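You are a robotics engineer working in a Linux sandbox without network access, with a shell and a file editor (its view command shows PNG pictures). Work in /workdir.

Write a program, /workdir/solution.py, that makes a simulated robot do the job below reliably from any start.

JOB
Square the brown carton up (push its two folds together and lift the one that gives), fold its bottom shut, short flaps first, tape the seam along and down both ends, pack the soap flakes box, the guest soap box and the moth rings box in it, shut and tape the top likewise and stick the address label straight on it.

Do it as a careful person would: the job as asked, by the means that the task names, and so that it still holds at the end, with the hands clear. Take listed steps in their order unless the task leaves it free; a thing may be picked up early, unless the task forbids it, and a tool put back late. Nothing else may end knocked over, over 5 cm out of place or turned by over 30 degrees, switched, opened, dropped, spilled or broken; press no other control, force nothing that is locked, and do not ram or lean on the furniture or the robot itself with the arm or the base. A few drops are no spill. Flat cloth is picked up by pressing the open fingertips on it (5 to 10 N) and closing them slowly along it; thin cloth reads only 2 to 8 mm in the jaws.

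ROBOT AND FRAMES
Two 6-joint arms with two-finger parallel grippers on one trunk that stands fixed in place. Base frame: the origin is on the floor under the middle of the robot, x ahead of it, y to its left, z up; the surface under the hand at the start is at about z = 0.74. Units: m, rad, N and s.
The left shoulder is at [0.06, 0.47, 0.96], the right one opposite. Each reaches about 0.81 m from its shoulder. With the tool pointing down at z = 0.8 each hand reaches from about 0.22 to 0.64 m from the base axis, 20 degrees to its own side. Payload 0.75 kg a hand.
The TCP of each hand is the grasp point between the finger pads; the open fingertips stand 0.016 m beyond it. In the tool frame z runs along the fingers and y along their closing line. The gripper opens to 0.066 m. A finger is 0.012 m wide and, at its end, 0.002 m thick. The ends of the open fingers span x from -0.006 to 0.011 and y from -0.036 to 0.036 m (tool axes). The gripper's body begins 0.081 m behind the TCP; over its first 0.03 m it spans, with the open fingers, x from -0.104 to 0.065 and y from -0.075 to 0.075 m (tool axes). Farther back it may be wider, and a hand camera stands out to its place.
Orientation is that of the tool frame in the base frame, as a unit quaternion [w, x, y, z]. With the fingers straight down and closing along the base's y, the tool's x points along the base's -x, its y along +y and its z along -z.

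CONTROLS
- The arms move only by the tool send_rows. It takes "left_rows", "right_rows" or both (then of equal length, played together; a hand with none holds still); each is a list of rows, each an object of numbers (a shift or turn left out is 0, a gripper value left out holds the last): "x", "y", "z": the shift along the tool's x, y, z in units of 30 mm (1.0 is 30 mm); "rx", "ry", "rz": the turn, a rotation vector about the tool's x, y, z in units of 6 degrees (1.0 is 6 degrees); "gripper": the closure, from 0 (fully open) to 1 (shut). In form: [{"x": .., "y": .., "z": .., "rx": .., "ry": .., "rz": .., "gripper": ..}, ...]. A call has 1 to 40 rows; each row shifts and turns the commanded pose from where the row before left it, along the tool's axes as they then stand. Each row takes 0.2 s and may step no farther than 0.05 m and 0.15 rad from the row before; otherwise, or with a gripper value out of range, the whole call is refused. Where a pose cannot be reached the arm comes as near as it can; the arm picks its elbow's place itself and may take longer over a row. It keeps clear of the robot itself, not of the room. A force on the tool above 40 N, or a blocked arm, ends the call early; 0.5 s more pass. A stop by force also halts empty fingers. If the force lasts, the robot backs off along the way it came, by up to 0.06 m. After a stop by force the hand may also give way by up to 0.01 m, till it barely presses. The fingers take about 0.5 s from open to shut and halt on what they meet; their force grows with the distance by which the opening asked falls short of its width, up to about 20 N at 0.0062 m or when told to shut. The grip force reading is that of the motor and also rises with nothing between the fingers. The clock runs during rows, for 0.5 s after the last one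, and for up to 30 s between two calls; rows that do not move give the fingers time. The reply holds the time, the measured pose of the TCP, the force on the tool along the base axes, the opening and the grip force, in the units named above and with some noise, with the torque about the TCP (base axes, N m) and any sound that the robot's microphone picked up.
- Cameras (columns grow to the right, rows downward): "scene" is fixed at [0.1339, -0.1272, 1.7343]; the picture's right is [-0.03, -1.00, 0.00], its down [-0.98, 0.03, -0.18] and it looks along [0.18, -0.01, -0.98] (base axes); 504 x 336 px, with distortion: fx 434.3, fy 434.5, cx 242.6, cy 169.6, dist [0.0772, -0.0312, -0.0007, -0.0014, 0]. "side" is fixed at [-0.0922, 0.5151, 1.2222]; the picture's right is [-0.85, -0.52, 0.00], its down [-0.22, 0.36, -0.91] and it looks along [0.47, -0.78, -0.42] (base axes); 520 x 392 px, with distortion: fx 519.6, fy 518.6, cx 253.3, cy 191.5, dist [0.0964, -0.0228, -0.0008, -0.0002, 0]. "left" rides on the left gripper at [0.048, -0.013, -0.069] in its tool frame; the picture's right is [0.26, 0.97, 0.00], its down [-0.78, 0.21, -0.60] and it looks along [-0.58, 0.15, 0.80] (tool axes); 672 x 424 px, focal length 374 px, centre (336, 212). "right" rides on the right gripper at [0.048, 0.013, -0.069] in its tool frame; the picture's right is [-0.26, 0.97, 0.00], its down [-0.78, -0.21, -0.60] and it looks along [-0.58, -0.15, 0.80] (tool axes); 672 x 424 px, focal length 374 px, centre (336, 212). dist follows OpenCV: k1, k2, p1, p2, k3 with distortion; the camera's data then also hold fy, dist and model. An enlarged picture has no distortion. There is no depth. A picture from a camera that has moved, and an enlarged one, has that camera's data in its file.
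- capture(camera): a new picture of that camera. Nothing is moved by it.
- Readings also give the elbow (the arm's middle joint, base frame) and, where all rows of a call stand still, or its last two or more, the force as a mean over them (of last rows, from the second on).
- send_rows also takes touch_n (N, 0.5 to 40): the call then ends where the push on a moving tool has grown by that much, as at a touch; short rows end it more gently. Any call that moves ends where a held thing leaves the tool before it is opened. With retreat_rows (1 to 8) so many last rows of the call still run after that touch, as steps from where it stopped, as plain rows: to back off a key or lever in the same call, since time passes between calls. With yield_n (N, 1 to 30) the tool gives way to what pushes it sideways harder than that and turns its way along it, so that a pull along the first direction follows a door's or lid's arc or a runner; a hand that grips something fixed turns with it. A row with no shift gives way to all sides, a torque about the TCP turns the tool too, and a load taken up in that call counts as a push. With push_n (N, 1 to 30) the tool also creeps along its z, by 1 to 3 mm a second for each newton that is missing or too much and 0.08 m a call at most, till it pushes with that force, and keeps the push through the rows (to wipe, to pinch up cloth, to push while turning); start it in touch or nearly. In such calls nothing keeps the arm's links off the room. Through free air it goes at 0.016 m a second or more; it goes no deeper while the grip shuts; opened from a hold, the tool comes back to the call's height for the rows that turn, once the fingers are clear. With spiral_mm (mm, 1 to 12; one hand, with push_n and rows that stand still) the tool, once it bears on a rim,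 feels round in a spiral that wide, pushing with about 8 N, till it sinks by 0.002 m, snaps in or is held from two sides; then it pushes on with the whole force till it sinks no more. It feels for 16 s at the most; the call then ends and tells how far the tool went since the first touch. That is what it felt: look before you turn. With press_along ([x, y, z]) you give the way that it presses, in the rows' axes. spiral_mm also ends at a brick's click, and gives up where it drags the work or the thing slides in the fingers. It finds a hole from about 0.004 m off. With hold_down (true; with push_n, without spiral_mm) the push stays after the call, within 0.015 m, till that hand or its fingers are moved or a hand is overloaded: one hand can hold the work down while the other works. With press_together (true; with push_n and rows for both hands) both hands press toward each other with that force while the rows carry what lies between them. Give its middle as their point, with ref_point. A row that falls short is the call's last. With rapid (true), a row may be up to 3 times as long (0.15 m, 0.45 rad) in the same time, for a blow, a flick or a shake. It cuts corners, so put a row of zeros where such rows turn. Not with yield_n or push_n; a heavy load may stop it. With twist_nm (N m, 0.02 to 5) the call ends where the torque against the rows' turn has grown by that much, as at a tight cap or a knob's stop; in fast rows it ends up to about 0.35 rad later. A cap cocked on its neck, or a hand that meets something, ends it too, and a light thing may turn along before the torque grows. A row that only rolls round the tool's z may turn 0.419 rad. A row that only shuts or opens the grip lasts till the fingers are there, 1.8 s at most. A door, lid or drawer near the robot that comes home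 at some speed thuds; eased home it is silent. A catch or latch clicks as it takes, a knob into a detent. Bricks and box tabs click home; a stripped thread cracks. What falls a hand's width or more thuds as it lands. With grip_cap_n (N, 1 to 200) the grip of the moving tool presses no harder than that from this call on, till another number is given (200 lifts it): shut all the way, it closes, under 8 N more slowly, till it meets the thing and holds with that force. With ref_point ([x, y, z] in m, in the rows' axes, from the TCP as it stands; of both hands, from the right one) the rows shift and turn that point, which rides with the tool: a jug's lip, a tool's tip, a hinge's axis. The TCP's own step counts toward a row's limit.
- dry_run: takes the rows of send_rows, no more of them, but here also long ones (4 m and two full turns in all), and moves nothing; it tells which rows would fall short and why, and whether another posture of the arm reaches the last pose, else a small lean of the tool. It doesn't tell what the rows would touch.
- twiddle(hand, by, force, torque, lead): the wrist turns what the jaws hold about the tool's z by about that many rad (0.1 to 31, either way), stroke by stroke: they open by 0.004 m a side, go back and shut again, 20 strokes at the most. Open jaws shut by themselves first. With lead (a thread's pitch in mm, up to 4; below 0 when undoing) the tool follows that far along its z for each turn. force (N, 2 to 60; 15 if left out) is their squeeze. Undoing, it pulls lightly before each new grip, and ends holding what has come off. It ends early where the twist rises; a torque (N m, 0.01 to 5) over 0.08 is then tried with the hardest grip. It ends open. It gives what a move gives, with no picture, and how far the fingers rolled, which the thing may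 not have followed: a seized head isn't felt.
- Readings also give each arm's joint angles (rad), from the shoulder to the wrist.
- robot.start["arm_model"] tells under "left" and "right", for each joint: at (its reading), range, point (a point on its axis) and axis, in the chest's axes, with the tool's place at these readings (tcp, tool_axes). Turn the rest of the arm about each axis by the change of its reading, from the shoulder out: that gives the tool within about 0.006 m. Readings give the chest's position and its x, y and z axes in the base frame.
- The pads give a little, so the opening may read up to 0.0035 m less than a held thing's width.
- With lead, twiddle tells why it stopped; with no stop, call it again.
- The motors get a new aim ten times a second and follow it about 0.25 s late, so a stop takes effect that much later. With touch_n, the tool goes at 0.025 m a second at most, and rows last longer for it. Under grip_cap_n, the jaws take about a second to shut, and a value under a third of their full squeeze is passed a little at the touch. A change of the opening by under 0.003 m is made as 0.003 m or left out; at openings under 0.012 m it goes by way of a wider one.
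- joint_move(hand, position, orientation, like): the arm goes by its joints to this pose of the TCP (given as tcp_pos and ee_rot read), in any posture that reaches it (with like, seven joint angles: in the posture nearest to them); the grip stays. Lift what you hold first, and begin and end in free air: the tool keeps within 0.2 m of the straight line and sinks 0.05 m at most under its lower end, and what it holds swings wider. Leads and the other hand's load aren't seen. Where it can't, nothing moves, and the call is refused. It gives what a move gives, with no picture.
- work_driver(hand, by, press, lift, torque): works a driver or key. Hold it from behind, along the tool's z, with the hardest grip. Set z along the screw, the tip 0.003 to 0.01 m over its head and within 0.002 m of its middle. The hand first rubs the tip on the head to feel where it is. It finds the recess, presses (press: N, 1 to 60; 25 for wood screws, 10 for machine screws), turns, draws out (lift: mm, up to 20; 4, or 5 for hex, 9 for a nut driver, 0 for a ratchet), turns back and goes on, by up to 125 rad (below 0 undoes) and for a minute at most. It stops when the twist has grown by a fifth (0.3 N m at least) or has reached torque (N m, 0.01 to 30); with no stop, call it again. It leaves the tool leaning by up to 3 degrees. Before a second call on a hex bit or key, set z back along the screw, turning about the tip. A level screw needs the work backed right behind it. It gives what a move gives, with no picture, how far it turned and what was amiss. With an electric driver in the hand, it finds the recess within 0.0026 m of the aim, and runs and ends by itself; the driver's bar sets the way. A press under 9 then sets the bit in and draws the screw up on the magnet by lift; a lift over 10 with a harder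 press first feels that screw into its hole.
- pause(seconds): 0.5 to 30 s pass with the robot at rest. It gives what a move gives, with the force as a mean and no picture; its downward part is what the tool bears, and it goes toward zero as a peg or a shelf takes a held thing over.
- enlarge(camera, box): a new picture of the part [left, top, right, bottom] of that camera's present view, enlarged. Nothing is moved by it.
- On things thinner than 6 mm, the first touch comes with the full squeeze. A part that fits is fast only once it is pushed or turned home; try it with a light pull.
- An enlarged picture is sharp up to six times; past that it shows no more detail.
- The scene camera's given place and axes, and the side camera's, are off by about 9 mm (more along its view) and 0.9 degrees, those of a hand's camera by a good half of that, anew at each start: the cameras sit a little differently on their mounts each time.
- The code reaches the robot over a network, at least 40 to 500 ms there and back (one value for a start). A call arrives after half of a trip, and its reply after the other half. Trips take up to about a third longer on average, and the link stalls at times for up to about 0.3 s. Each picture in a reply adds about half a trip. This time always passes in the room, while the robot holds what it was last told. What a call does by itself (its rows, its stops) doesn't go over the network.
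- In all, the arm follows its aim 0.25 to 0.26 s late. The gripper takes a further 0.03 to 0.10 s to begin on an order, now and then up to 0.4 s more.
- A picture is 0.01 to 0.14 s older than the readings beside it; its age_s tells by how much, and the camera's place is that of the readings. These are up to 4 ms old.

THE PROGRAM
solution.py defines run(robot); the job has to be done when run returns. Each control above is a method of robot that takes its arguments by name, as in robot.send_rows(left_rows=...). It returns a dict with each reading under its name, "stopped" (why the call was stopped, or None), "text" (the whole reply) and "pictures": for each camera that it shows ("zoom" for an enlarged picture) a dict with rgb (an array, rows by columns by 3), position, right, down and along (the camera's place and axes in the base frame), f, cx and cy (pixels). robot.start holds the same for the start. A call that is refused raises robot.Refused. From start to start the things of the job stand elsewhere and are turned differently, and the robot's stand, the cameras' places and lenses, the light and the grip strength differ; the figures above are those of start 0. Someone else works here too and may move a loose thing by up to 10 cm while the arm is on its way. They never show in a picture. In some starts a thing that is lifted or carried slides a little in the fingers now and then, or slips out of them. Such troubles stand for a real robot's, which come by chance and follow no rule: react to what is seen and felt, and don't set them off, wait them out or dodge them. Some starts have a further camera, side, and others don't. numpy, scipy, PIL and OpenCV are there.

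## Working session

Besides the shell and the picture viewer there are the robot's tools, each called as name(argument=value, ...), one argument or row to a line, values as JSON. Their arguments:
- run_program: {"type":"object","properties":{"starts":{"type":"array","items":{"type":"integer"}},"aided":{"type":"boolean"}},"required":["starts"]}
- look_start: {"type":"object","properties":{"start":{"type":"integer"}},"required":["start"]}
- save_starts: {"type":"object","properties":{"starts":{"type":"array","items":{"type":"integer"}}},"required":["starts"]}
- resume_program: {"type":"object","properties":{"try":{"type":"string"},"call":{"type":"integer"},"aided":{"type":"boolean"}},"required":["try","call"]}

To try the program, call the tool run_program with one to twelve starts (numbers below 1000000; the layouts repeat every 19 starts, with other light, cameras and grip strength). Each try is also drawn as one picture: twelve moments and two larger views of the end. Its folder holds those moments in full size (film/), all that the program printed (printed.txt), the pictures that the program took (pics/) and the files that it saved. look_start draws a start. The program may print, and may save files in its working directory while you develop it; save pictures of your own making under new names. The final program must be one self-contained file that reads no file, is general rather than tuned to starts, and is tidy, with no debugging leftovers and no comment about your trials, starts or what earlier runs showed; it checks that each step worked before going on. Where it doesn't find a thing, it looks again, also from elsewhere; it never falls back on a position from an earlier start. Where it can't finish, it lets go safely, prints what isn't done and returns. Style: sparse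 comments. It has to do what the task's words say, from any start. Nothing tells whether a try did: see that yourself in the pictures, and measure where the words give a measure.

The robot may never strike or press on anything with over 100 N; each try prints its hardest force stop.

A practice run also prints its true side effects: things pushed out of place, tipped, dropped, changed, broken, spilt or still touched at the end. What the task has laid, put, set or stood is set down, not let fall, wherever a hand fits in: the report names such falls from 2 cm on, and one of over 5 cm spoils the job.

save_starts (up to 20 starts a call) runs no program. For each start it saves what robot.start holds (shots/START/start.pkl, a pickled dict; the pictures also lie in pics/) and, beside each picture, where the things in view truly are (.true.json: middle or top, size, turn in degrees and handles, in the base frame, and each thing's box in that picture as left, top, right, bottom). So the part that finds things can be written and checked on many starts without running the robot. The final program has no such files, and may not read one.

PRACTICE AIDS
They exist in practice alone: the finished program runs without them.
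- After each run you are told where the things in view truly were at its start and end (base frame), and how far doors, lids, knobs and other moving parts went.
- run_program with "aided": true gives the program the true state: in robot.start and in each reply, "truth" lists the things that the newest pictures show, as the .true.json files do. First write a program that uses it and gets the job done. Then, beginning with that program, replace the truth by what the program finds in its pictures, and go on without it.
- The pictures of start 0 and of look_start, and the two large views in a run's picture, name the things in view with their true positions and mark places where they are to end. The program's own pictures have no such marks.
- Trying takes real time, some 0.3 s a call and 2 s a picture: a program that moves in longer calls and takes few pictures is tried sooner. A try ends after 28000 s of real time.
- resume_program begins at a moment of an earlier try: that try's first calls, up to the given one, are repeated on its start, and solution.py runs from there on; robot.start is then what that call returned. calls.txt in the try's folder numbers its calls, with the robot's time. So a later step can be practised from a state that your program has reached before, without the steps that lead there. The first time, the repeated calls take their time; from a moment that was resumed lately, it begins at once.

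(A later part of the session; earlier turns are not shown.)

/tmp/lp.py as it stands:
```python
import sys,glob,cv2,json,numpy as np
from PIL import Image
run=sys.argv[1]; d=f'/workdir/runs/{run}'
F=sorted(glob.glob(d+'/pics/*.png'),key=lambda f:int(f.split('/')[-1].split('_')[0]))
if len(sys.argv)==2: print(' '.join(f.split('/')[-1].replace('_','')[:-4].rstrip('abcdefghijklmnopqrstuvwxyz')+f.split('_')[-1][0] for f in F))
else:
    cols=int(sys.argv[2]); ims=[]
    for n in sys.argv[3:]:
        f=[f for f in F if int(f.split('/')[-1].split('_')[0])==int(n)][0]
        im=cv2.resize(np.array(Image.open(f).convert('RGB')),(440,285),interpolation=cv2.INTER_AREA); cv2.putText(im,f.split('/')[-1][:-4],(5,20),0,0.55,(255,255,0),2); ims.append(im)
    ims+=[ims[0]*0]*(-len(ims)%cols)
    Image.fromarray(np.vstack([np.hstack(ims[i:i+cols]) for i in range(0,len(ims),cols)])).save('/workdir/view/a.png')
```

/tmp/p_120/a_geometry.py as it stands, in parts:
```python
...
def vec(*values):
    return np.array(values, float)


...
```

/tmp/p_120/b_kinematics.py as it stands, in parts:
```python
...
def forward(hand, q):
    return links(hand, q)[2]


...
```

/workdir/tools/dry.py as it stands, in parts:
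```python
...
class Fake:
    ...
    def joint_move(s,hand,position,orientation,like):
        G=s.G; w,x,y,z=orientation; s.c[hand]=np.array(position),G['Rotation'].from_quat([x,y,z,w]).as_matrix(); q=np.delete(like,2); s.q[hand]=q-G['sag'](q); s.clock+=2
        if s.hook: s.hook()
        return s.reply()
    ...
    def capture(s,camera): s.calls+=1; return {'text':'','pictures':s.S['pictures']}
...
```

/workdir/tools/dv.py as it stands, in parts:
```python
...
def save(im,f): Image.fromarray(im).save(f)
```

run_program(
  starts=[153,155],
  aided=true,
)

```text
start 153: the program ran to its end; ended at 389 s after 228 calls; force stops 0; side effects: none; picture: runs/125_start153/film.png
truly, at the start (base frame, m): brown carton middle [0.424, -0.168, 0.742], turned -107.0 degrees; soap flakes box middle [0.466, 0.095, 0.77], turned -91.0 degrees; brown carton inside top [0.384, -0.156, 0.818], turned -107.0 degrees; guest soap box middle [0.436, 0.196, 0.76], turned -29.0 degrees; moth rings box middle [0.283, 0.086, 0.771], turned -85.0 degrees; address label middle [0.601, 0.123, 0.815], turned -106.0 degrees; brown carton back bottom flap middle [0.298, -0.287, 0.751], turned to 0.0 degrees (shut 90.0, open 0.0); brown carton back wall middle [0.381, -0.312, 0.751], turned to 178.0 degrees (shut 90.0, open 0.0); brown carton left bottom flap middle [0.354, -0.115, 0.748], turned to 0.0 degrees (shut 90.0, open 0.0); brown carton front bottom flap middle [0.342, -0.143, 0.742], turned to 0.0 degrees (shut 90.0, open 0.0); brown carton left wall middle [0.433, -0.139, 0.748], turned to 2.0 degrees (shut 90.0, open 0.0); brown carton right bottom flap middle [0.293, -0.317, 0.744], turned to -0.0 degrees (shut 90.0, open 0.0); brown carton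 right wall middle [0.372, -0.341, 0.744], turned to 2.0 degrees (shut 90.0, open 0.0); brown carton back top flap middle [0.464, -0.337, 0.751], turned to 0.0 degrees (shut 90.0, open 0.0); brown carton left top flap middle [0.512, -0.163, 0.748], turned to 0.0 degrees (shut 90.0, open 0.0); brown carton front top flap middle [0.507, -0.193, 0.742], turned to 0.0 degrees (shut 90.0, open 0.0)
truly, at the end (base frame, m): brown carton middle [0.282, -0.047, 0.864], turned -88.0 degrees; soap flakes box middle [0.457, 0.394, 0.77], turned -135.0 degrees; brown carton inside top [0.359, -0.044, 0.906], turned -88.0 degrees; guest soap box middle [0.434, 0.296, 0.76], turned -90.0 degrees; moth rings box middle [0.361, 0.445, 0.771], turned -90.0 degrees; address label middle [0.601, 0.123, 0.815], turned -106.0 degrees; brown carton right bottom flap middle [0.362, -0.16, 0.946], turned to 0.0 degrees (shut 90.0, open 0.0); brown carton left bottom flap middle [0.353, 0.029, 0.937], turned to 41.1 degrees (shut 90.0, open 0.0); brown carton left wall middle [0.356, 0.054, 0.864], turned to 83.4 degrees (shut 90.0, open 0.0); brown carton right wall middle [0.362, -0.16, 0.864], turned to 83.4 degrees (shut 90.0, open 0.0); brown carton back bottom flap middle [0.435, -0.059, 0.95], turned to 0.0 degrees (shut 90.0, open 0.0); brown carton front bottom flap middle [0.28, -0.047, 0.95], turned to -2.5 degrees (shut 90.0, open 0.0); brown carton back wall middle [0.435, -0.059, 0.864], turned to 96.6 degrees (shut 90.0, open 0.0); brown carton left top flap middle [0.356, 0.054, 0.782], turned to 0.0 degrees (shut 90.0, open 0.0); brown carton right top flap middle [0.362, -0.16, 0.782], turned to -0.0 degrees (shut 90.0, open 0.0); brown carton back top flap middle [0.435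, -0.059, 0.778], turned to 0.0 degrees (shut 90.0, open 0.0)
truly, parts that move: brown carton back bottom flap turns from 90 (shut) to 0 (open) degrees: 0 at the start, 0 to 0 on the way, 0 at the end; brown carton back wall turns from 90 (shut) to 0 (open) degrees: 178 at the start, 87.1 to 178 on the way, 96.6 at the end; brown carton left bottom flap turns from 90 (shut) to 0 (open) degrees: 0 at the start, 0 to 84.2 on the way, 41.1 at the end; brown carton front bottom flap turns from 90 (shut) to 0 (open) degrees: 0 at the start, -2.5 to 0.4 on the way, -2.5 at the end; brown carton left wall turns from 90 (shut) to 0 (open) degrees: 2 at the start, 2 to 92.9 on the way, 83.4 at the end; brown carton right bottom flap turns from 90 (shut) to 0 (open) degrees: -0 at the start, -0 to -0 on the way, 0 at the end; brown carton right wall turns from 90 (shut) to 0 (open) degrees: 2 at the start, 2 to 92.9 on the way, 83.4 at the end; brown carton back top flap turns from 90 (shut) to 0 (open) degrees: 0 at the start, 0 to 0 on the way, 0 at the end
finished | call 228 real 412 MB 398

start 155: the program ran to its end; ended at 713 s after 357 calls; force stops 0; side effects: none; picture: runs/125_start155/film.png
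truly, at the start (base frame, m): brown carton middle [0.313, -0.057, 0.742], turned -81.0 degrees; soap flakes box middle [0.317, 0.153, 0.77], turned -96.0 degrees; brown carton inside top [0.272, -0.063, 0.818], turned -81.0 degrees; guest soap box middle [0.281, 0.281, 0.76], turned 80.0 degrees; moth rings box middle [0.222, 0.181, 0.771], turned -79.0 degrees; address label middle [0.473, 0.24, 0.815], turned -116.0 degrees; brown carton left wall middle [0.309, -0.027, 0.748], turned to 2.0 degrees (shut 90.0, open 0.0); brown carton left top flap middle [0.39, -0.014, 0.748], turned to 0.0 degrees (shut 90.0, open 0.0); brown carton front top flap middle [0.399, -0.044, 0.742], turned to 0.0 degrees (shut 90.0, open 0.0); brown carton back wall middle [0.336, -0.205, 0.751], turned to 178.0 degrees (shut 90.0, open 0.0); brown carton left bottom flap middle [0.227, -0.04, 0.748], turned to 0.0 degrees (shut 90.0, open 0.0); brown carton back top flap middle [0.422, -0.192, 0.751], turned to 0.0 degrees (shut 90.0, open 0.0); brown carton front bottom flap middle [0.228, -0.07, 0.742], turned to 0.0 degrees (shut 90.0, open 0.0); brown carton back bottom flap middle [0.251, -0.218, 0.751], turned to 0.0 degrees (shut 90.0, open 0.0); carton leaflet middle [0.617, -0.089, 0.873], turned -90.0 degrees; label feeder middle [0.496, 0.229, 0.777], turned -116.0 degrees
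truly, at the end (base frame, m): brown carton middle [0.255, -0.014, 0.864], turned -89.0 degrees; soap flakes box middle [0.282, 0.419, 0.77], turned -45.0 degrees; brown carton inside top [0.332, -0.012, 0.906], turned -89.0 degrees; guest soap box middle [0.428, 0.369, 0.76], turned -180.0 degrees; moth rings box middle [0.38, 0.468, 0.771], turned -90.0 degrees; address label middle [0.473, 0.24, 0.815], turned -116.0 degrees; brown carton right bottom flap middle [0.334, -0.127, 0.946], turned to 0.0 degrees (shut 90.0, open 0.0); brown carton left bottom flap middle [0.327, 0.06, 0.936], turned to 42.9 degrees (shut 90.0, open 0.0); brown carton right wall middle [0.334, -0.127, 0.864], turned to 83.2 degrees (shut 90.0, open 0.0); brown carton left wall middle [0.329, 0.086, 0.864], turned to 83.2 degrees (shut 90.0, open 0.0); brown carton back bottom flap middle [0.409, -0.027, 0.95], turned to -1.2 degrees (shut 90.0, open 0.0); brown carton front bottom flap middle [0.253, -0.014, 0.95], turned to -3.1 degrees (shut 90.0, open 0.0); brown carton back wall middle [0.408, -0.027, 0.864], turned to 96.8 degrees (shut 90.0, open 0.0); brown carton right top flap middle [0.334, -0.127, 0.782], turned to 0.1 degrees (shut 90.0, open 0.0); brown carton left top flap middle [0.329, 0.086, 0.782], turned to 0.0 degrees (shut 90.0, open 0.0); label feeder middle [0.496, 0.229, 0.777], turned -116.0 degrees
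truly, parts that move: brown carton left wall turns from 90 (shut) to 0 (open) degrees: 2 at the start, 2 to 91.6 on the way, 83.2 at the end; brown carton left top flap turns from 90 (shut) to 0 (open) degrees: 0 at the start, 0 to 0 on the way, 0 at the end; brown carton front top flap turns from 90 (shut) to 0 (open) degrees: 0 at the start, 0 to 0.8 on the way, 0.8 at the end; brown carton back wall turns from 90 (shut) to 0 (open) degrees: 178 at the start, 88.5 to 178 on the way, 96.8 at the end; brown carton left bottom flap turns from 90 (shut) to 0 (open) degrees: 0 at the start, 0 to 84.9 on the way, 42.9 at the end; brown carton back top flap turns from 90 (shut) to 0 (open) degrees: 0 at the start, 0 to 0.1 on the way, 0.1 at the end; brown carton front bottom flap turns from 90 (shut) to 0 (open) degrees: 0 at the start, -3.1 to 0.2 on the way, -3.1 at the end; brown carton back bottom flap turns from 90 (shut) to 0 (open) degrees: 0 at the start, -1.4 to 0 on the way, -1.2 at the end
94 park_box.near Try 1 of 6: the soap flakes box has moved.
268 slide.away Try 1 of 6: the carton does not come to its place.
finished | call 357 real 801 MB 388
```

```bash
cd /workdir; grep -n "STEP 2" runs/125_start155/log.txt; awk '/STEP 2/,0' runs/125_start155/log.txt | grep -v " to " | cut -c1-190 | grep -v "lift_fold\.\|stop_fold\.\|brace\." | head -90
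```

```text
102:187 STEP 2 square the carton up clock 410 real 421 MB 388
187 STEP 2 square the carton up clock 410 real 421 MB 388
190 READY slide left {'lean': 12} 15 slide right {'lean': 12} 15
194 LOOK#13 carton 315,-56,-80.9 w2 n0 r0 f0 l0 -> 314,-56,-80.8 w2 n0 r0 f0 l0 share 0.89 slr | T [0.313, -0.057, 0.742] -81.0 t0 w2/2 F0 R-0 B? L0
195    slide.near send_ L[0, -2, 2] w65.7 R[0, -1, 3] w66.0
196    slide.down send_ L[-3, 6, 3] w65.7 R[-2, -1, 4] w66.0
197    slide.clamp send_ L[-5, 13, 7] w65.7 R[-1, -8, 4] w66.0
198    slide.go send_ L[-7, 10, 6] w65.7 R[-4, -10, 1] w66.0
199    slide.free send_ L[5, -9, 0] w65.8 R[3, 1, -3] w66.0
200    slide.away send_ L[-1, 0, -4] w65.7 R[-1, 1, -5] w66.0
204 LOOK#14 carton 346,-30,-84.0 w2 n0 r0 f0 l0 -> 333,-34,-83.4 w2 n0 r0 f0 l0 share 0.98 slr | T [0.332, -0.035, 0.742] -84.0 t0 w2/2 F? R0 B? L0
206 READY slide left {'lean': 12} 15 slide right {'lean': 12} 15
210 LOOK#15 carton 333,-34,-83.4 w2 n0 r0 f0 l0 -> 334,-35,-83.5 w2 n0 r0 f0 l0 share 0.93 slr | T [0.332, -0.035, 0.742] -84.0 t0 w2/2 F-0 R0 B? L0
211    slide.near send_ L[-3, 6, 3] w65.7 R[2, 0, 3] w66.0
212    slide.down send_ L[-3, 5, 3] w65.7 R[-4, -1, 4] w66.0
213    slide.clamp send_ L[-6, 14, 7] w65.7 R[-4, -10, 4] w66.0
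214    slide.go send_ L[-6, 14, 6] w65.7 R[-5, -10, 2] w66.0
215    slide.free send_ L[4, -9, 0] w65.8 R[4, 2, -2] w66.0
216    slide.away send_ L[0, 0, -4] w65.7 R[0, 0, -5] w66.0
220 LOOK#16 carton 346,-30,-84.0 w2 n0 r0 f0 l0 -> 334,-34,-83.2 w2 n0 r0 f0 l0 share 0.92 slr | T [0.334, -0.035, 0.742] -84.0 t0 w2/2 F? R0 B? L0
222 READY slide left {'lean': 12} 15 slide right {'lean': 12} 15
226 LOOK#17 carton 334,-34,-83.2 w2 n0 r0 f0 l0 -> 335,-35,-83.2 w2 n0 r0 f0 l0 share 0.95 slr | T [0.334, -0.035, 0.742] -84.0 t0 w2/2 F-0 R0 B? L0
227    slide.near send_ L[-3, 4, 3] w65.7 R[1, 0, 3] w66.0
228    slide.down send_ L[-3, 4, 3] w65.7 R[-4, -3, 4] w66.0
229    slide.clamp send_ L[-5, 14, 6] w65.7 R[-4, -10, 4] w66.0
230    slide.go send_ L[-7, 14, 6] w65.8 R[-4, -9, 2] w66.0
231    slide.free send_ L[4, -8, -1] w65.8 R[2, 2, -3] w66.0
232    slide.away send_ L[0, -2, -5] w65.7 R[-1, 0, -5] w66.0
236 LOOK#18 carton 346,-30,-84.0 w2 n0 r0 f0 l0 -> 337,-34,-83.2 w2 n0 r0 f0 l0 share 0.96 slr | T [0.336, -0.035, 0.742] -84.0 t0 w2/2 F? R0 B? L0
238 READY slide left {'lean': 12} 15 slide right {'lean': 12} 15
242 LOOK#19 carton 337,-34,-83.2 w2 n0 r0 f0 l0 -> 337,-35,-83.4 w2 n0 r0 f0 l0 share 0.94 slr | T [0.336, -0.035, 0.742] -84.0 t0 w2/2 F-0 R0 B? L0
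243    slide.near send_ L[-3, 6, 3] w65.7 R[3, 0, 4] w66.0
244    slide.down send_ L[-4, 7, 5] w65.8 R[-4, -3, 3] w66.0
245    slide.clamp send_ L[-6, 14, 8] w65.7 R[-4, -9, 3] w66.0
246    slide.go send_ L[-6, 13, 7] w65.7 R[-6, -10, 2] w66.0
247    slide.free send_ L[4, -9, -2] w65.8 R[2, 2, -3] w66.0
248    slide.away send_ L[0, 0, -5] w65.7 R[-1, 0, -6] w66.0
252 LOOK#20 carton 346,-30,-84.0 w2 n0 r0 f0 l0 -> 338,-34,-83.1 w2 n0 r0 f0 l0 share 0.97 slr | T [0.338, -0.035, 0.742] -84.0 t0 w2/2 F? R0 B? L0
254 READY slide left {'lean': 12} 15 slide right {'lean': 12} 15
258 LOOK#21 carton 338,-34,-83.1 w2 n0 r0 f0 l0 -> 339,-35,-83.1 w2 n0 r0 f0 l0 share 0.97 slr | T [0.338, -0.035, 0.742] -84.0 t0 w2/2 F-0 R0 B? L0
259    slide.near send_ L[-3, 7, 3] w65.7 R[0, 0, 3] w66.0
260    slide.down send_ L[-4, 7, 5] w65.8 R[-3, -2, 4] w66.0
261    slide.clamp send_ L[-7, 14, 8] w65.7 R[-3, -10, 4] w66.0
262    slide.go send_ L[-5, 13, 2] w65.7 R[-4, -9, 2] w66.0
263    slide.free send_ L[4, -9, -1] w65.8 R[3, 1, -3] w66.0
264    slide.away send_ L[1, -1, -5] w65.7 R[0, 0, -6] w66.0
268 LOOK#22 carton 346,-30,-84.0 w2 n0 r0 f0 l0 -> 346,-34,-83.3 w2 n0 r0 f0 l0 share 0.90 slr | T [0.345, -0.034, 0.742] -84.0 t0 w2/2 F? R0 B0 L0
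269    recover send_ L[3, 0, -4] w65.7
270    recover send_ R[1, 0, -3] w66.0
286    recover send_ L[2, 1, 0] w65.7
287    recover send_ R[2, 0, 0] w66.0
289 LOOK#23 carton 346,-32,-83.5 w2 n0 r0 f0 l0 -> 347,-31,-83.4 w2 n0 r0 f0 l0 share 0.96 s | T [0.345, -0.034, 0.742] -84.0 t0 w?/? F? R? B? L?
290 READY watch left {'side': 0, 'steep': 48, 'flip': 1} 15
291 READY watch right {'side': 0, 'steep': 48, 'flip': 1} 15
295 LOOK#24 carton 347,-31,-83.4 w2 n0 r0 f0 l0 -> 346,-33,-83.4 w2 n0 r0 f0 l0 share 0.98 slr | T [0.345, -0.034, 0.742] -84.0 t0 w2/2 F0 R0 B0 L0
295 RECOVERED cart 346,-33,-83.4 w2 n0 r0 f0 l0 T [0.345, -0.034, 0.742] -84.0 t0 w2/2 F0 R0 B0 L0; labe 472,243,-115.5 T [0.496, 0.229, 0.777] -116.0 t0; tape 350,-421,-20.2 T [0.434, -0.43
297 READY stop_fold left {} 8 lift_fold right {'lean': 30} 13
301 LOOK#25 carton 346,-33,-83.4 w2 n0 r0 f0 l0 -> 347,-33,-83.3 w2 n0 r0 f0 l0 share 0.95 slr | T [0.345, -0.034, 0.742] -84.0 t0 w2/2 F0 R0 B? L0
321 LOOK#26 carton 346,-27,-83.3 w90 n0 r0 f0 l0 -> 346,-27,-83.5 w90 n0 r0 f0 l-0 share 0.96 slr | T [0.345, -0.028, 0.742] -84.0 t0 w90/90 F? R0 B0 L0
325 READY brace left {'swing': 10, 'dip': 0.45, 'sign': 1} 2
334 LOOK#27 carton 346,-27,-83.5 w84 n0 r0 f0 l44 -> 344,-16,-84.4 w85 n0 r0 f0 l42 share 0.77 slr | T [0.342, -0.018, 0.743] -85.0 t1 w84/84 F-2 R0 B-1 L43
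334 STEP 3 stand it on its head clock 660 real 729 MB 388
339 READY carry left {'twist': -18, 'tilt': 14, 'sign': 1} 13 carry right {'twist': -18, 'tilt': 7, 'sign': -1} 15
343 LOOK#28 carton 344,-16,-84.4 w85 n0 r0 f0 l42 -> 346,-15,-84.2 w84 n0 r0 f0 l42 share 0.57 slr | T [0.342, -0.018, 0.743] -85.0 t1 w84/84 F? R0 B-1 L43
344    carry.near send_ L[-3, 3, 5] w65.9 R[-4, -2, 4] w66.0
345    carry.clamp send_ L[-5, 12, 5] w66.0 R[-4, -11, 5] w66.0
346    carry.clamp send_ L[-6, 17, 10] w65.9 R[-3, -15, 6] w66.0
347    carry.clamp send_ L[-7, 19, 9] w65.8 R[-4, -18, 6] w66.0
348    carry.clamp send_ L[-7, 24, 8] w65.8 R[-3, -21, 7] w66.0
349    carry.clamp send_ L[-8, 27, 10] w65.8 R[-3, -24, 8] w66.0
350    carry.lift send_ L[2, 15, -10] w65.8 R[6, -16, -6] w66.0
351    carry.go send_ L[3, 15, -3] w66.0 R[5, -18, -4] w66.0
352    carry.lower send_ L[-5, 21, 5] w66.0 R[-3, -22, 4] w66.0
353    carry.free send_ L[5, -4, -5] w65.9 R[4, 1, -7] w66.0
354    carry.away send_ L[0, 1, -5] w65.9 R[1, 0, -6] w66.0
357 LOOK#29 carton 335,-20,-90.0 w84 n0 r0 f0 l44 -> 332,-20,-88.4 w84 n-2 r1 f-2 l42 share 0.81 sl | T [0.255, -0.014, 0.864] -89.0 t90 w83/83 F-3 R0 B-1 L43
```

```bash
cd /workdir; python /tmp/lp.py 123_start153 3 155 172 175 198 199 203 204 218 219 224 225 229 230 244 248
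```

```text
(no output)
```

View /workdir/view/a.png

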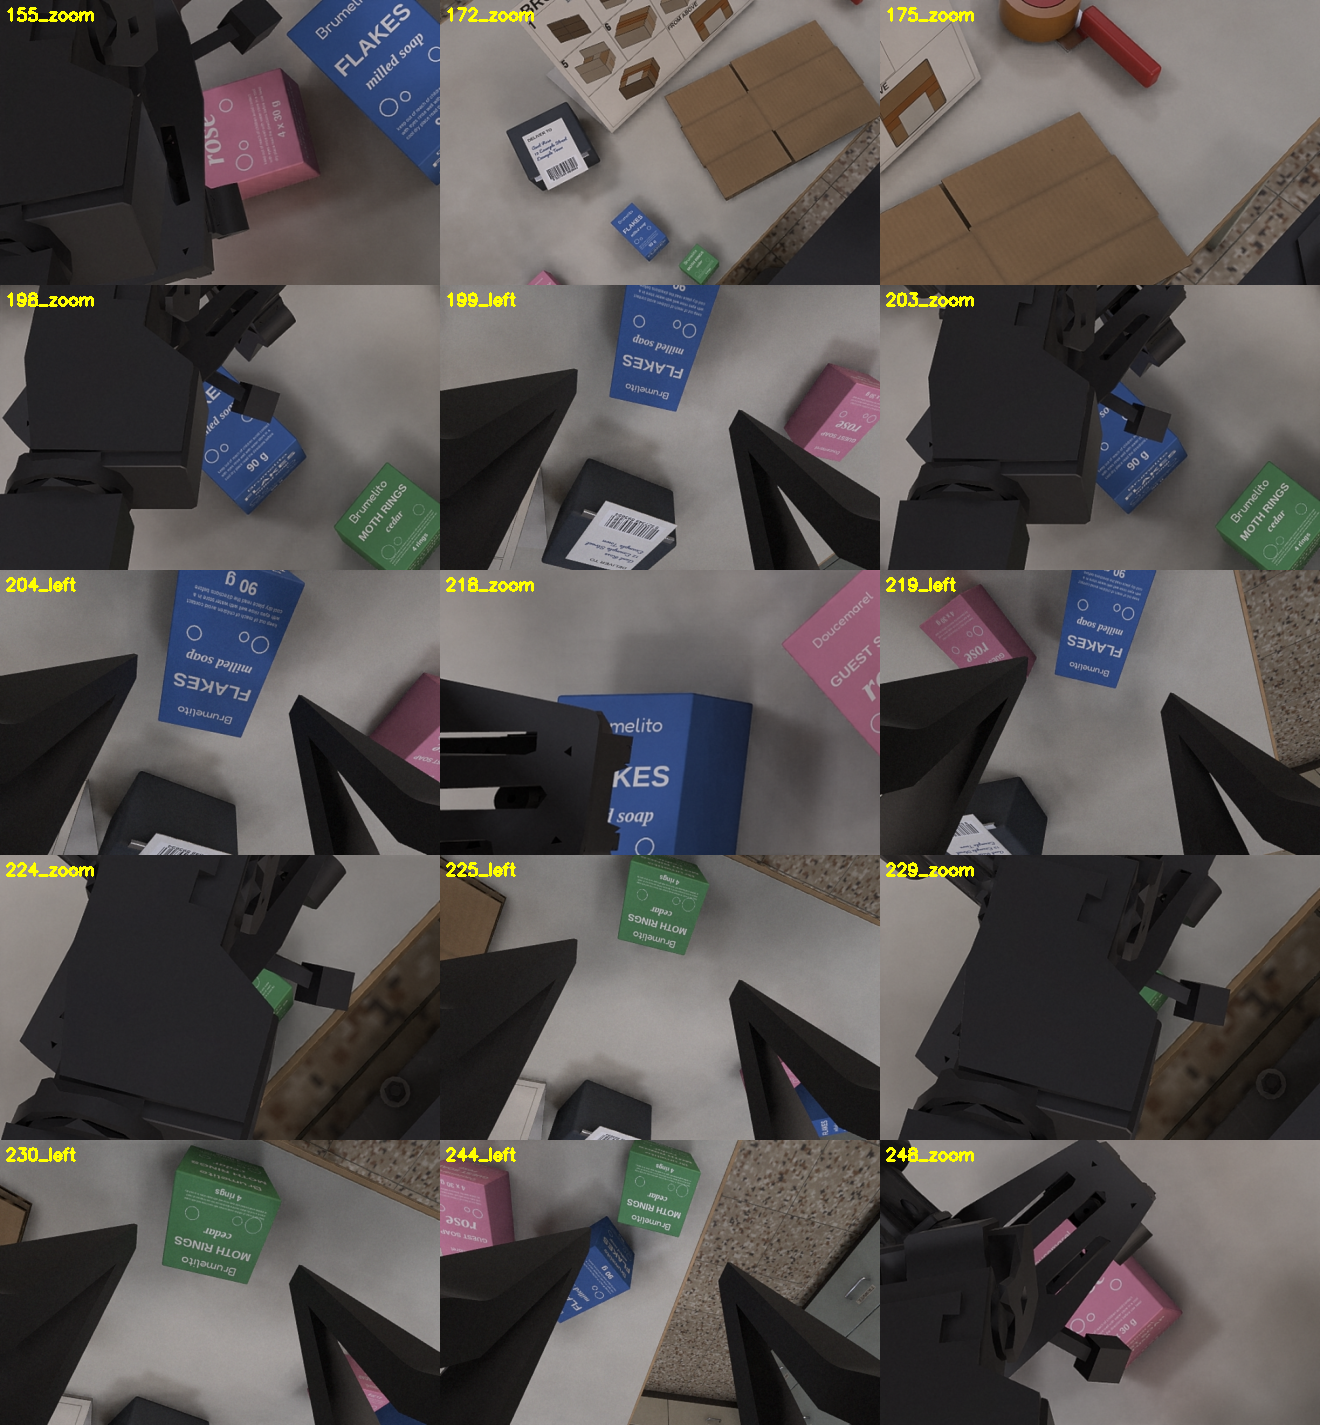

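```bash
cd /workdir; cat > solution.py <<'E'
def run(robot):
    s = robot.start
    print('\n'.join(l for l in s['text'].split('\n') if 'chest' not in l and 'allow' not in l)[:1500])
    robot.capture(camera='scene'); robot.capture(camera='right')
E
python /tmp/lp.py 123_start153 3 286 287 288 320 321 322
```

```text
(no output)
```

resume_program(
  try="123_start153",
  call=254,
)

```text
start 153: the program ran to its end; ended at 376 s after 2 calls; force stops 0; side effects: none; picture: runs/126_start153/film.png
truly, at the start (base frame, m): brown carton middle [0.424, -0.168, 0.742], turned -107.0 degrees; soap flakes box middle [0.466, 0.095, 0.77], turned -91.0 degrees; brown carton inside top [0.384, -0.156, 0.818], turned -107.0 degrees; guest soap box middle [0.436, 0.196, 0.76], turned -29.0 degrees; moth rings box middle [0.283, 0.086, 0.771], turned -85.0 degrees; address label middle [0.601, 0.123, 0.815], turned -106.0 degrees; brown carton back bottom flap middle [0.298, -0.287, 0.751], turned to 0.0 degrees (shut 90.0, open 0.0); brown carton back wall middle [0.381, -0.312, 0.751], turned to 178.0 degrees (shut 90.0, open 0.0); brown carton left bottom flap middle [0.354, -0.115, 0.748], turned to 0.0 degrees (shut 90.0, open 0.0); brown carton front bottom flap middle [0.342, -0.143, 0.742], turned to 0.0 degrees (shut 90.0, open 0.0); brown carton left wall middle [0.433, -0.139, 0.748], turned to 2.0 degrees (shut 90.0, open 0.0); brown carton right bottom flap middle [0.293, -0.317, 0.744], turned to -0.0 degrees (shut 90.0, open 0.0); brown carton right wall middle [0.372, -0.341, 0.744], turned to 2.0 degrees (shut 90.0, open 0.0); brown carton back top flap middle [0.464, -0.337, 0.751], turned to 0.0 degrees (shut 90.0, open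 0.0); brown carton left top flap middle [0.512, -0.163, 0.748], turned to 0.0 degrees (shut 90.0, open 0.0); brown carton front top flap middle [0.507, -0.193, 0.742], turned to 0.0 degrees (shut 90.0, open 0.0)
truly, at the end (base frame, m): brown carton middle [0.424, -0.168, 0.742], turned -107.0 degrees; soap flakes box middle [0.46, 0.396, 0.77], turned -135.0 degrees; brown carton inside top [0.384, -0.156, 0.818], turned -107.0 degrees; guest soap box middle [0.429, 0.298, 0.76], turned -90.0 degrees; moth rings box middle [0.364, 0.447, 0.771], turned -91.0 degrees; address label middle [0.601, 0.123, 0.815], turned -106.0 degrees; label feeder middle [0.626, 0.116, 0.777], turned -106.0 degrees
truly, parts that move: brown carton back bottom flap turns from 90 (shut) to 0 (open) degrees: 0 at the start, 0 to 0 on the way, 0 at the end; brown carton back wall turns from 90 (shut) to 0 (open) degrees: 178 at the start, 178 to 178 on the way, 178 at the end; brown carton left bottom flap turns from 90 (shut) to 0 (open) degrees: 0 at the start, 0 to 0 on the way, 0 at the end; brown carton front bottom flap turns from 90 (shut) to 0 (open) degrees: 0 at the start, 0 to 0 on the way, 0 at the end; brown carton left wall turns from 90 (shut) to 0 (open) degrees: 2 at the start, 2 to 2 on the way, 2 at the end; brown carton right bottom flap turns from 90 (shut) to 0 (open) degrees: -0 at the start, -0 to -0 on the way, -0 at the end; brown carton right wall turns from 90 (shut) to 0 (open) degrees: 2 at the start, 2 to 2 on the way, 2 at the end; brown carton back top flap turns from 90 (shut) to 0 (open) degrees: 0 at the start, 0 to 0 on the way, 0 at the end
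clock: 375.3
left_tcp_pos: [0.3458, 0.5387, 1.1912]
left_ee_rot: [0.065, -0.011, 0.998, -0.005]
left_wrist_force: [1.1, 0.9, -4.6]
left_moment: [0.01, -0.17, -0.02]
left_width: 0.066
left_grasp_force: 0.0
left_joint angles: [-0.265, -0.208, 0.0, 1.354, 0.045, 1.873, -0.227]
left_elbow: [0.0559, 0.469, 1.266]
right_tcp_pos: [0.3112, 0.2582, 0.994]
right_ee_rot: [-0.298, 0.647, 0.433, 0.553]
right_wrist_force: [-0.4, -5.0, 3.9]
right_moment: [0.06, -0.02, 0.15]
right_width: 0.066
right_grasp_force: 0.0
right_joint angles: [1.29, 0.972, 0.0, 0.745, 1.897, -0.213, 1.183]
right_elbow: [0.1381, -0.1999, 1.0801]
```

View /workdir/view/a.png

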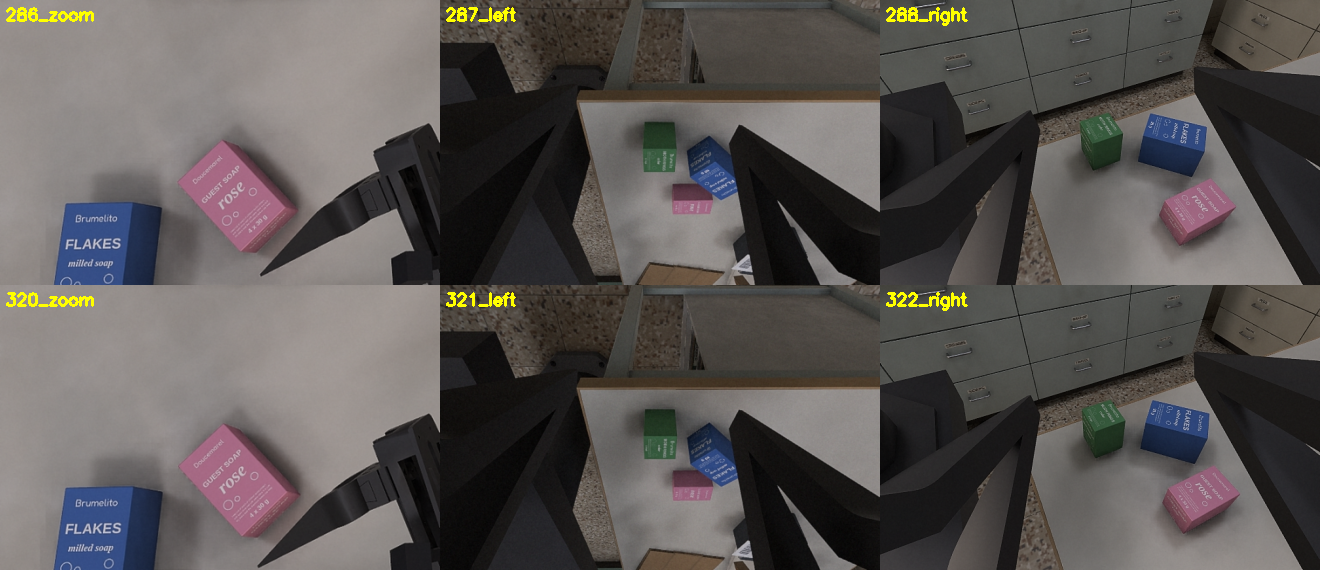

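resume_program(
  try="123_start153",
  call=255,
)

```text
start 153: the program ran to its end; ended at 377 s after 2 calls; force stops 0; side effects: none; picture: runs/127_start153/film.png
truly, at the start (base frame, m): brown carton middle [0.424, -0.168, 0.742], turned -107.0 degrees; soap flakes box middle [0.466, 0.095, 0.77], turned -91.0 degrees; brown carton inside top [0.384, -0.156, 0.818], turned -107.0 degrees; guest soap box middle [0.436, 0.196, 0.76], turned -29.0 degrees; moth rings box middle [0.283, 0.086, 0.771], turned -85.0 degrees; address label middle [0.601, 0.123, 0.815], turned -106.0 degrees; brown carton back bottom flap middle [0.298, -0.287, 0.751], turned to 0.0 degrees (shut 90.0, open 0.0); brown carton back wall middle [0.381, -0.312, 0.751], turned to 178.0 degrees (shut 90.0, open 0.0); brown carton left bottom flap middle [0.354, -0.115, 0.748], turned to 0.0 degrees (shut 90.0, open 0.0); brown carton front bottom flap middle [0.342, -0.143, 0.742], turned to 0.0 degrees (shut 90.0, open 0.0); brown carton left wall middle [0.433, -0.139, 0.748], turned to 2.0 degrees (shut 90.0, open 0.0); brown carton right bottom flap middle [0.293, -0.317, 0.744], turned to -0.0 degrees (shut 90.0, open 0.0); brown carton right wall middle [0.372, -0.341, 0.744], turned to 2.0 degrees (shut 90.0, open 0.0); brown carton back top flap middle [0.464, -0.337, 0.751], turned to 0.0 degrees (shut 90.0, open 0.0); brown carton left top flap middle [0.512, -0.163, 0.748], turned to 0.0 degrees (shut 90.0, open 0.0); brown carton front top flap middle [0.507, -0.193, 0.742], turned to 0.0 degrees (shut 90.0, open 0.0)
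truly, at the end (base frame, m): brown carton middle [0.424, -0.168, 0.742], turned -107.0 degrees; soap flakes box middle [0.46, 0.396, 0.77], turned -135.0 degrees; brown carton inside top [0.384, -0.156, 0.818], turned -107.0 degrees; guest soap box middle [0.429, 0.298, 0.76], turned -90.0 degrees; moth rings box middle [0.364, 0.447, 0.771], turned -91.0 degrees; address label middle [0.601, 0.123, 0.815], turned -106.0 degrees; label feeder middle [0.626, 0.116, 0.777], turned -106.0 degrees; brown carton left bottom flap middle [0.354, -0.115, 0.748], turned to 0.0 degrees (shut 90.0, open 0.0); brown carton left wall middle [0.433, -0.139, 0.748], turned to 2.0 degrees (shut 90.0, open 0.0); brown carton front bottom flap middle [0.342, -0.143, 0.742], turned to 0.0 degrees (shut 90.0, open 0.0)
truly, parts that move: brown carton back bottom flap turns from 90 (shut) to 0 (open) degrees: 0 at the start, 0 to 0 on the way, 0 at the end; brown carton back wall turns from 90 (shut) to 0 (open) degrees: 178 at the start, 178 to 178 on the way, 178 at the end; brown carton left bottom flap turns from 90 (shut) to 0 (open) degrees: 0 at the start, 0 to 0 on the way, 0 at the end; brown carton front bottom flap turns from 90 (shut) to 0 (open) degrees: 0 at the start, 0 to 0 on the way, 0 at the end; brown carton left wall turns from 90 (shut) to 0 (open) degrees: 2 at the start, 2 to 2 on the way, 2 at the end; brown carton right bottom flap turns from 90 (shut) to 0 (open) degrees: -0 at the start, -0 to -0 on the way, -0 at the end; brown carton right wall turns from 90 (shut) to 0 (open) degrees: 2 at the start, 2 to 2 on the way, 2 at the end; brown carton back top flap turns from 90 (shut) to 0 (open) degrees: 0 at the start, 0 to 0 on the way, 0 at the end
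clock: 376.8
left_tcp_pos: [0.3457, 0.5387, 1.1916]
left_ee_rot: [0.065, -0.012, 0.998, -0.006]
left_wrist_force: [-0.5, -0.6, -1.9]
left_moment: [0.09, -0.11, 0.05]
left_width: 0.066
left_grasp_force: 0.0
left_joint angles: [-0.267, -0.209, 0.0, 1.354, 0.045, 1.873, -0.227]
left_elbow: [0.0559, 0.469, 1.266]
right_tcp_pos: [0.4329, 0.1959, 0.9844]
right_ee_rot: [-0.189, 0.511, 0.587, 0.599]
right_wrist_force: [0.0, -0.2, 0.0]
right_moment: [0.06, 0.07, 0.16]
right_width: 0.066
right_grasp_force: 0.0
right_joint angles: [1.026, 0.932, 0.0, 0.853, 1.583, 0.131, 0.981]
right_elbow: [0.2031, -0.2339, 1.0911]
stops so far: 1
stopped (right hand): the arm was blocked; the commanded pose is now the measured one
```

```bash
cd /workdir; cat p/b_kinematics.py
```

```text
# ---------------------------------------------------------------- the robot's shape and kinematics

HANDS = ('left', 'right')
SIDE = {'left': -1, 'right': 1}
OTHER = {'left': 'right', 'right': 'left'}
SHOULDER = {'left': vec(0.06, 0.47, 0.96), 'right': vec(0.06, -0.47, 0.96)}
LOW = vec(-3.054, -1.815, 0.24, -3.054, -1.8326, -3.054)
HIGH = vec(3.054, 1.2217, 3.1067, 3.054, 2.199, 3.054)
LEVER = vec(0.6, 0.6, 0.45, 0.2, 0.22, 0.11)
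OPEN = 0.066
DOWN = np.diag([-1., 1., -1.])
PLATFORM = block((-0.4, -0.7, 0.6), (0.175, 0.7, 0.832))
UPPER_ARM = joined([block((-0.025, -0.05, 0.06), (0.025, 0.05, 0.31)), block((0, -0.055, 0.27), (0.09, 0.055, 0.33))])
FOREARM = joined([block((-0.028, -0.05, -0.02), (0.028, 0.05, 0.2)), block((-0.03, -0.04, 0.2), (0.03, 0.04, 0.32))])
FINGER_CUTS = (0, 0.007, 0.016, 0.028, 0.043, 0.06, 0.091)
ARM_PARTS, BODY_PARTS, FINGER_PARTS = 4, 5, 2 * (len(FINGER_CUTS) - 1)


def spin(axis, angle):
    R = np.zeros(np.shape(angle) + (3, 3))
    i, j = (axis + 1) % 3, (axis + 2) % 3
    R[..., axis, axis] = 1
    R[..., i, i] = R[..., j, j] = np.cos(angle)
    R[..., j, i] = np.sin(angle)
    R[..., i, j] = -R[..., j, i]
    return R


def links(hand, q):
    upper = spin(2, SIDE[hand] * q[..., 0]) @ spin(1, q[..., 1])
    elbow = SHOULDER[hand] + upper @ vec(0.06, 0, 0.3)
    fore = upper @ spin(1, q[..., 2])
    tool = fore @ spin(2, SIDE[hand] * q[..., 3]) @ spin(1, q[..., 4]) @ spin(2, SIDE[hand] * q[..., 5])
    return (SHOULDER[hand], upper), (elbow, fore), (elbow + 0.3 * fore[..., 2] + 0.2 * tool[..., 2], tool)


def forward(hand, q):
    return links(hand, q)[2]


def jacobian(hand, q):
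    p, R = forward(hand, q + 1e-4 * np.eye(7, 6, -1))
    dR = R[1:] @ R[0].T
    return np.vstack([(p[1:] - p[0]).T, dR[:, 2, 1], dR[:, 0, 2], dR[:, 1, 0]]) / 1e-4


def postures(hand, poses):
    """The continuous joint paths through a dense list of poses; none if one is out of reach."""
    p, R = (np.array(part) for part in zip(*poses))
    wrist = p - 0.2 * R[:, :, 2] - SHOULDER[hand]
    far, upper, kink = norm(wrist), math.hypot(0.06, 0.3), math.atan2(0.06, 0.3)
    if far.max() > upper + 0.3 - 1e-4 or far.min() < 0.05:
        return []
    waist = np.arctan2(wrist[:, 1], wrist[:, 0])
    lift = (np.arctan2(norm(wrist[:, :2]), wrist[:, 2]) - kink
            - np.arccos((upper ** 2 + far ** 2 - 0.09) / (2 * upper * far)))
    bend = np.pi + kink - np.arccos((upper ** 2 + 0.09 - far ** 2) / (0.6 * upper))
    M = np.swapaxes(spin(2, waist) @ spin(1, lift + bend), 1, 2) @ R
    g, out = SIDE[hand], []
    for flip in (1, -1):
        q = np.column_stack([g * waist, lift, bend, g * np.arctan2(flip * M[:, 1, 2], flip * M[:, 0, 2]),
                             flip * np.arccos(np.clip(M[:, 2, 2], -1, 1)),
                             g * np.arctan2(flip * M[:, 2, 1], -flip * M[:, 2, 0])])
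        out.append(np.unwrap(q, axis=0))
    return out


def nearest_posture(hand, poses, like):
    paths = [q + 2 * np.pi * np.round((like - q[0]) / (2 * np.pi)) for q in postures(hand, poses)]
    return min(paths, key=lambda q: np.abs(q[0] - like).sum(), default=None)


def joint_room(q):
    """Least distance of read joint angles from their limits and from the wrist's singularity."""
    return min((q - LOW).min(), (HIGH - q).min(), np.abs(q[..., 4]).min() - 0.1)


def spare_reach(q):
    """What the arm has left, in metres, before it is stretched or a joint is at a limit."""
    stretch = math.sqrt(0.1836 + 0.18356 * math.cos(q[..., 2].min() - 0.197))
    return min(0.606 - stretch, 0.15 * (joint_room(q) - 0.03))


def hand_shape(hand, width):
    y = SIDE[hand] * 0.013
    parts = [block((-0.033, -0.035, -0.225), (0.03, 0.035, -0.1)),
             block((-0.033, -0.075, -0.1), (0.027, 0.075, -0.075)),
             block((0.035, y - 0.011, -0.088), (0.057, y + 0.011, -0.068)),
             block((-0.104, -0.022, -0.125), (-0.055, 0.022, -0.085)),
             block((-0.055, -0.02, -0.125), (-0.03, 0.02, -0.1))]
    for near, far in zip(FINGER_CUTS, FINGER_CUTS[1:]):
        d = min(0.064, 0.3 * near + 0.7 * far)
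        parts += [block((-0.001 - 0.42 * d, s * (width / 2 + 0.087 * near), 0.016 - far),
                        (0.008 + 0.31 * d, s * (width / 2 + 0.002 + 0.42 * d), 0.016 - near)) for s in (-1, 1)]
    return joined(parts)


def arm_shape(hand, q, tool_shape):
    upper, fore, tool = links(hand, q)
    return np.concatenate([placed(UPPER_ARM, *upper), placed(FOREARM, *fore), placed(tool_shape, *tool)], axis=-3)


def tip_at(point, axes, y=0.0, x=0.0035, depth=0.0):
    """The tool pose that puts a place at the fingers' ends on a point."""
    return point - axes @ vec(x, y, 0.016 - depth), axes
```

```bash
cd /workdir; ls runs/127_start153/pics; cat runs/123_start153/pics/000_side.json | tr -d '\n ' | cut -c1-500; echo; cat runs/123_start153/pics/000_scene.json | tr -d '\n ' | cut -c1-300; echo; python - <<'E'
from PIL import Image
import glob
fs=sorted(glob.glob('/workdir/runs/127_start153/pics/*.png'))+['/workdir/runs/123_start153/pics/000_side.png']
print(fs)
ims=[Image.open(f).convert('RGB').resize((560,370)) for f in fs[-3:]]
W=Image.new('RGB',(560*len(ims),370))
for i,im in enumerate(ims): W.paste(im,(560*i,0))
W.save('/workdir/view/a.png')
E
grep -h "STOP" runs/*/log.txt | grep -c blocked; grep "STOP" runs/*/log.txt | grep "joint_move" | cut -c1-170 | tail -30
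```

```text
293_scene.json
293_scene.png
294_right.json
294_right.png
{"position":[0.1259,-0.8733,1.1208],"right":[0.9368,-0.3499,0.0],"down":[-0.1197,-0.3205,-0.9396],"along":[0.3288,0.8802,-0.3422],"f":528.5,"cx":253.3,"cy":191.5,"fy":527.4,"dist":[0.0964,-0.0228,-0.0008,-0.0002,0],"model":"radial","age_s":0.106}

{"position":[0.1619,0.1427,1.6927],"right":[-0.7279,-0.6856,0.0],"down":[-0.6424,0.6821,-0.3494],"along":[0.2396,-0.2544,-0.937],"f":447.7,"cx":242.6,"cy":169.6,"fy":447.9,"dist":[0.0772,-0.0312,-0.0007,-0.0014,0],"model":"radial","age_s":0.088}

['/workdir/runs/127_start153/pics/293_scene.png', '/workdir/runs/127_start153/pics/294_right.png', '/workdir/runs/123_start153/pics/000_side.png']
0
```

View /workdir/view/a.png

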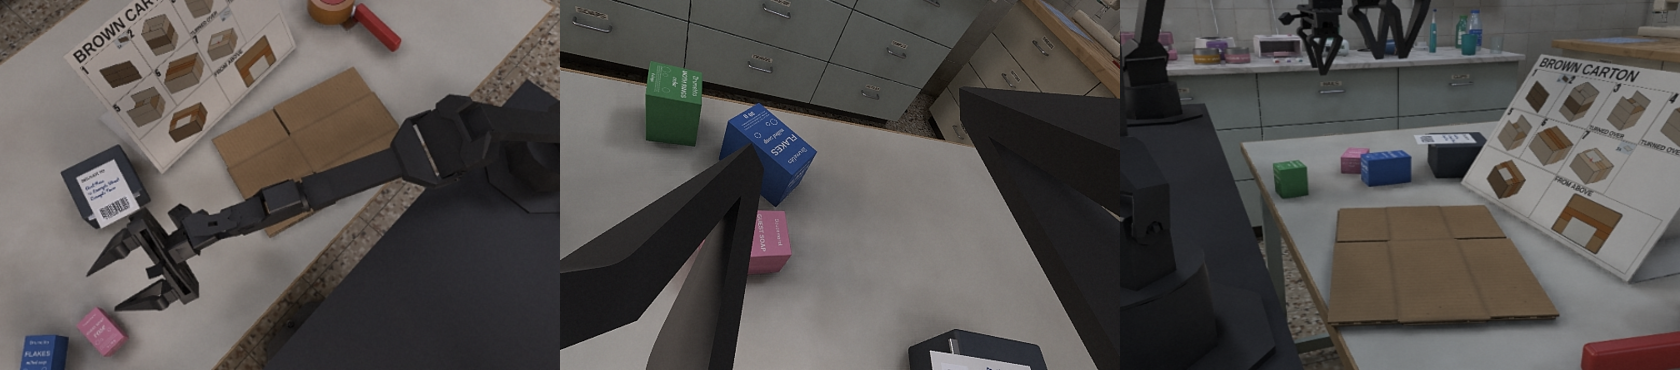

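```bash
cd /workdir; cat p/a_geometry.py p/b_kinematics.py > solution.py; cat >> solution.py <<'E'

def run(robot):
    s = robot.start
    q0 = np.delete(s['right_joint angles'], 2); d = 1.25 * vec(-0.264, -0.04, 0.108, -0.314, 0.344, -0.202)
    clock = [s['clock']]
    def go(q):
        p, R = forward('right', q + vec(0, -0.025, -0.006, 0, 0, 0)); x, y, z, w = Rotation.from_matrix(R).as_quat().tolist()
        try: r = robot.joint_move(hand='right', position=p.tolist(), orientation=[w, x, y, z], like=np.insert(q, 2, 0).tolist())
        except robot.Refused as e: print('refused', e); return
        print(f"{r['clock'] - clock[0]:.1f}s", np.round(np.delete(r['right_joint angles'], 2) - q, 2), r['stopped']); clock[0] = r['clock']
    for n in (1, 2, 3, 5):
        print('pieces', n)
        for k in range(1, n + 1): go(q0 + d * k / n)
        for k in range(n - 1, -1, -1): go(q0 + d * k / n)
    print('wrist only'); go(q0 + d * [0, 0, 0, 1, 1, 1]); go(q0)
    print('arm only'); go(q0 + d * [1, 1, 1, 0, 0, 0]); go(q0)
E
```

```text
(no output)
```

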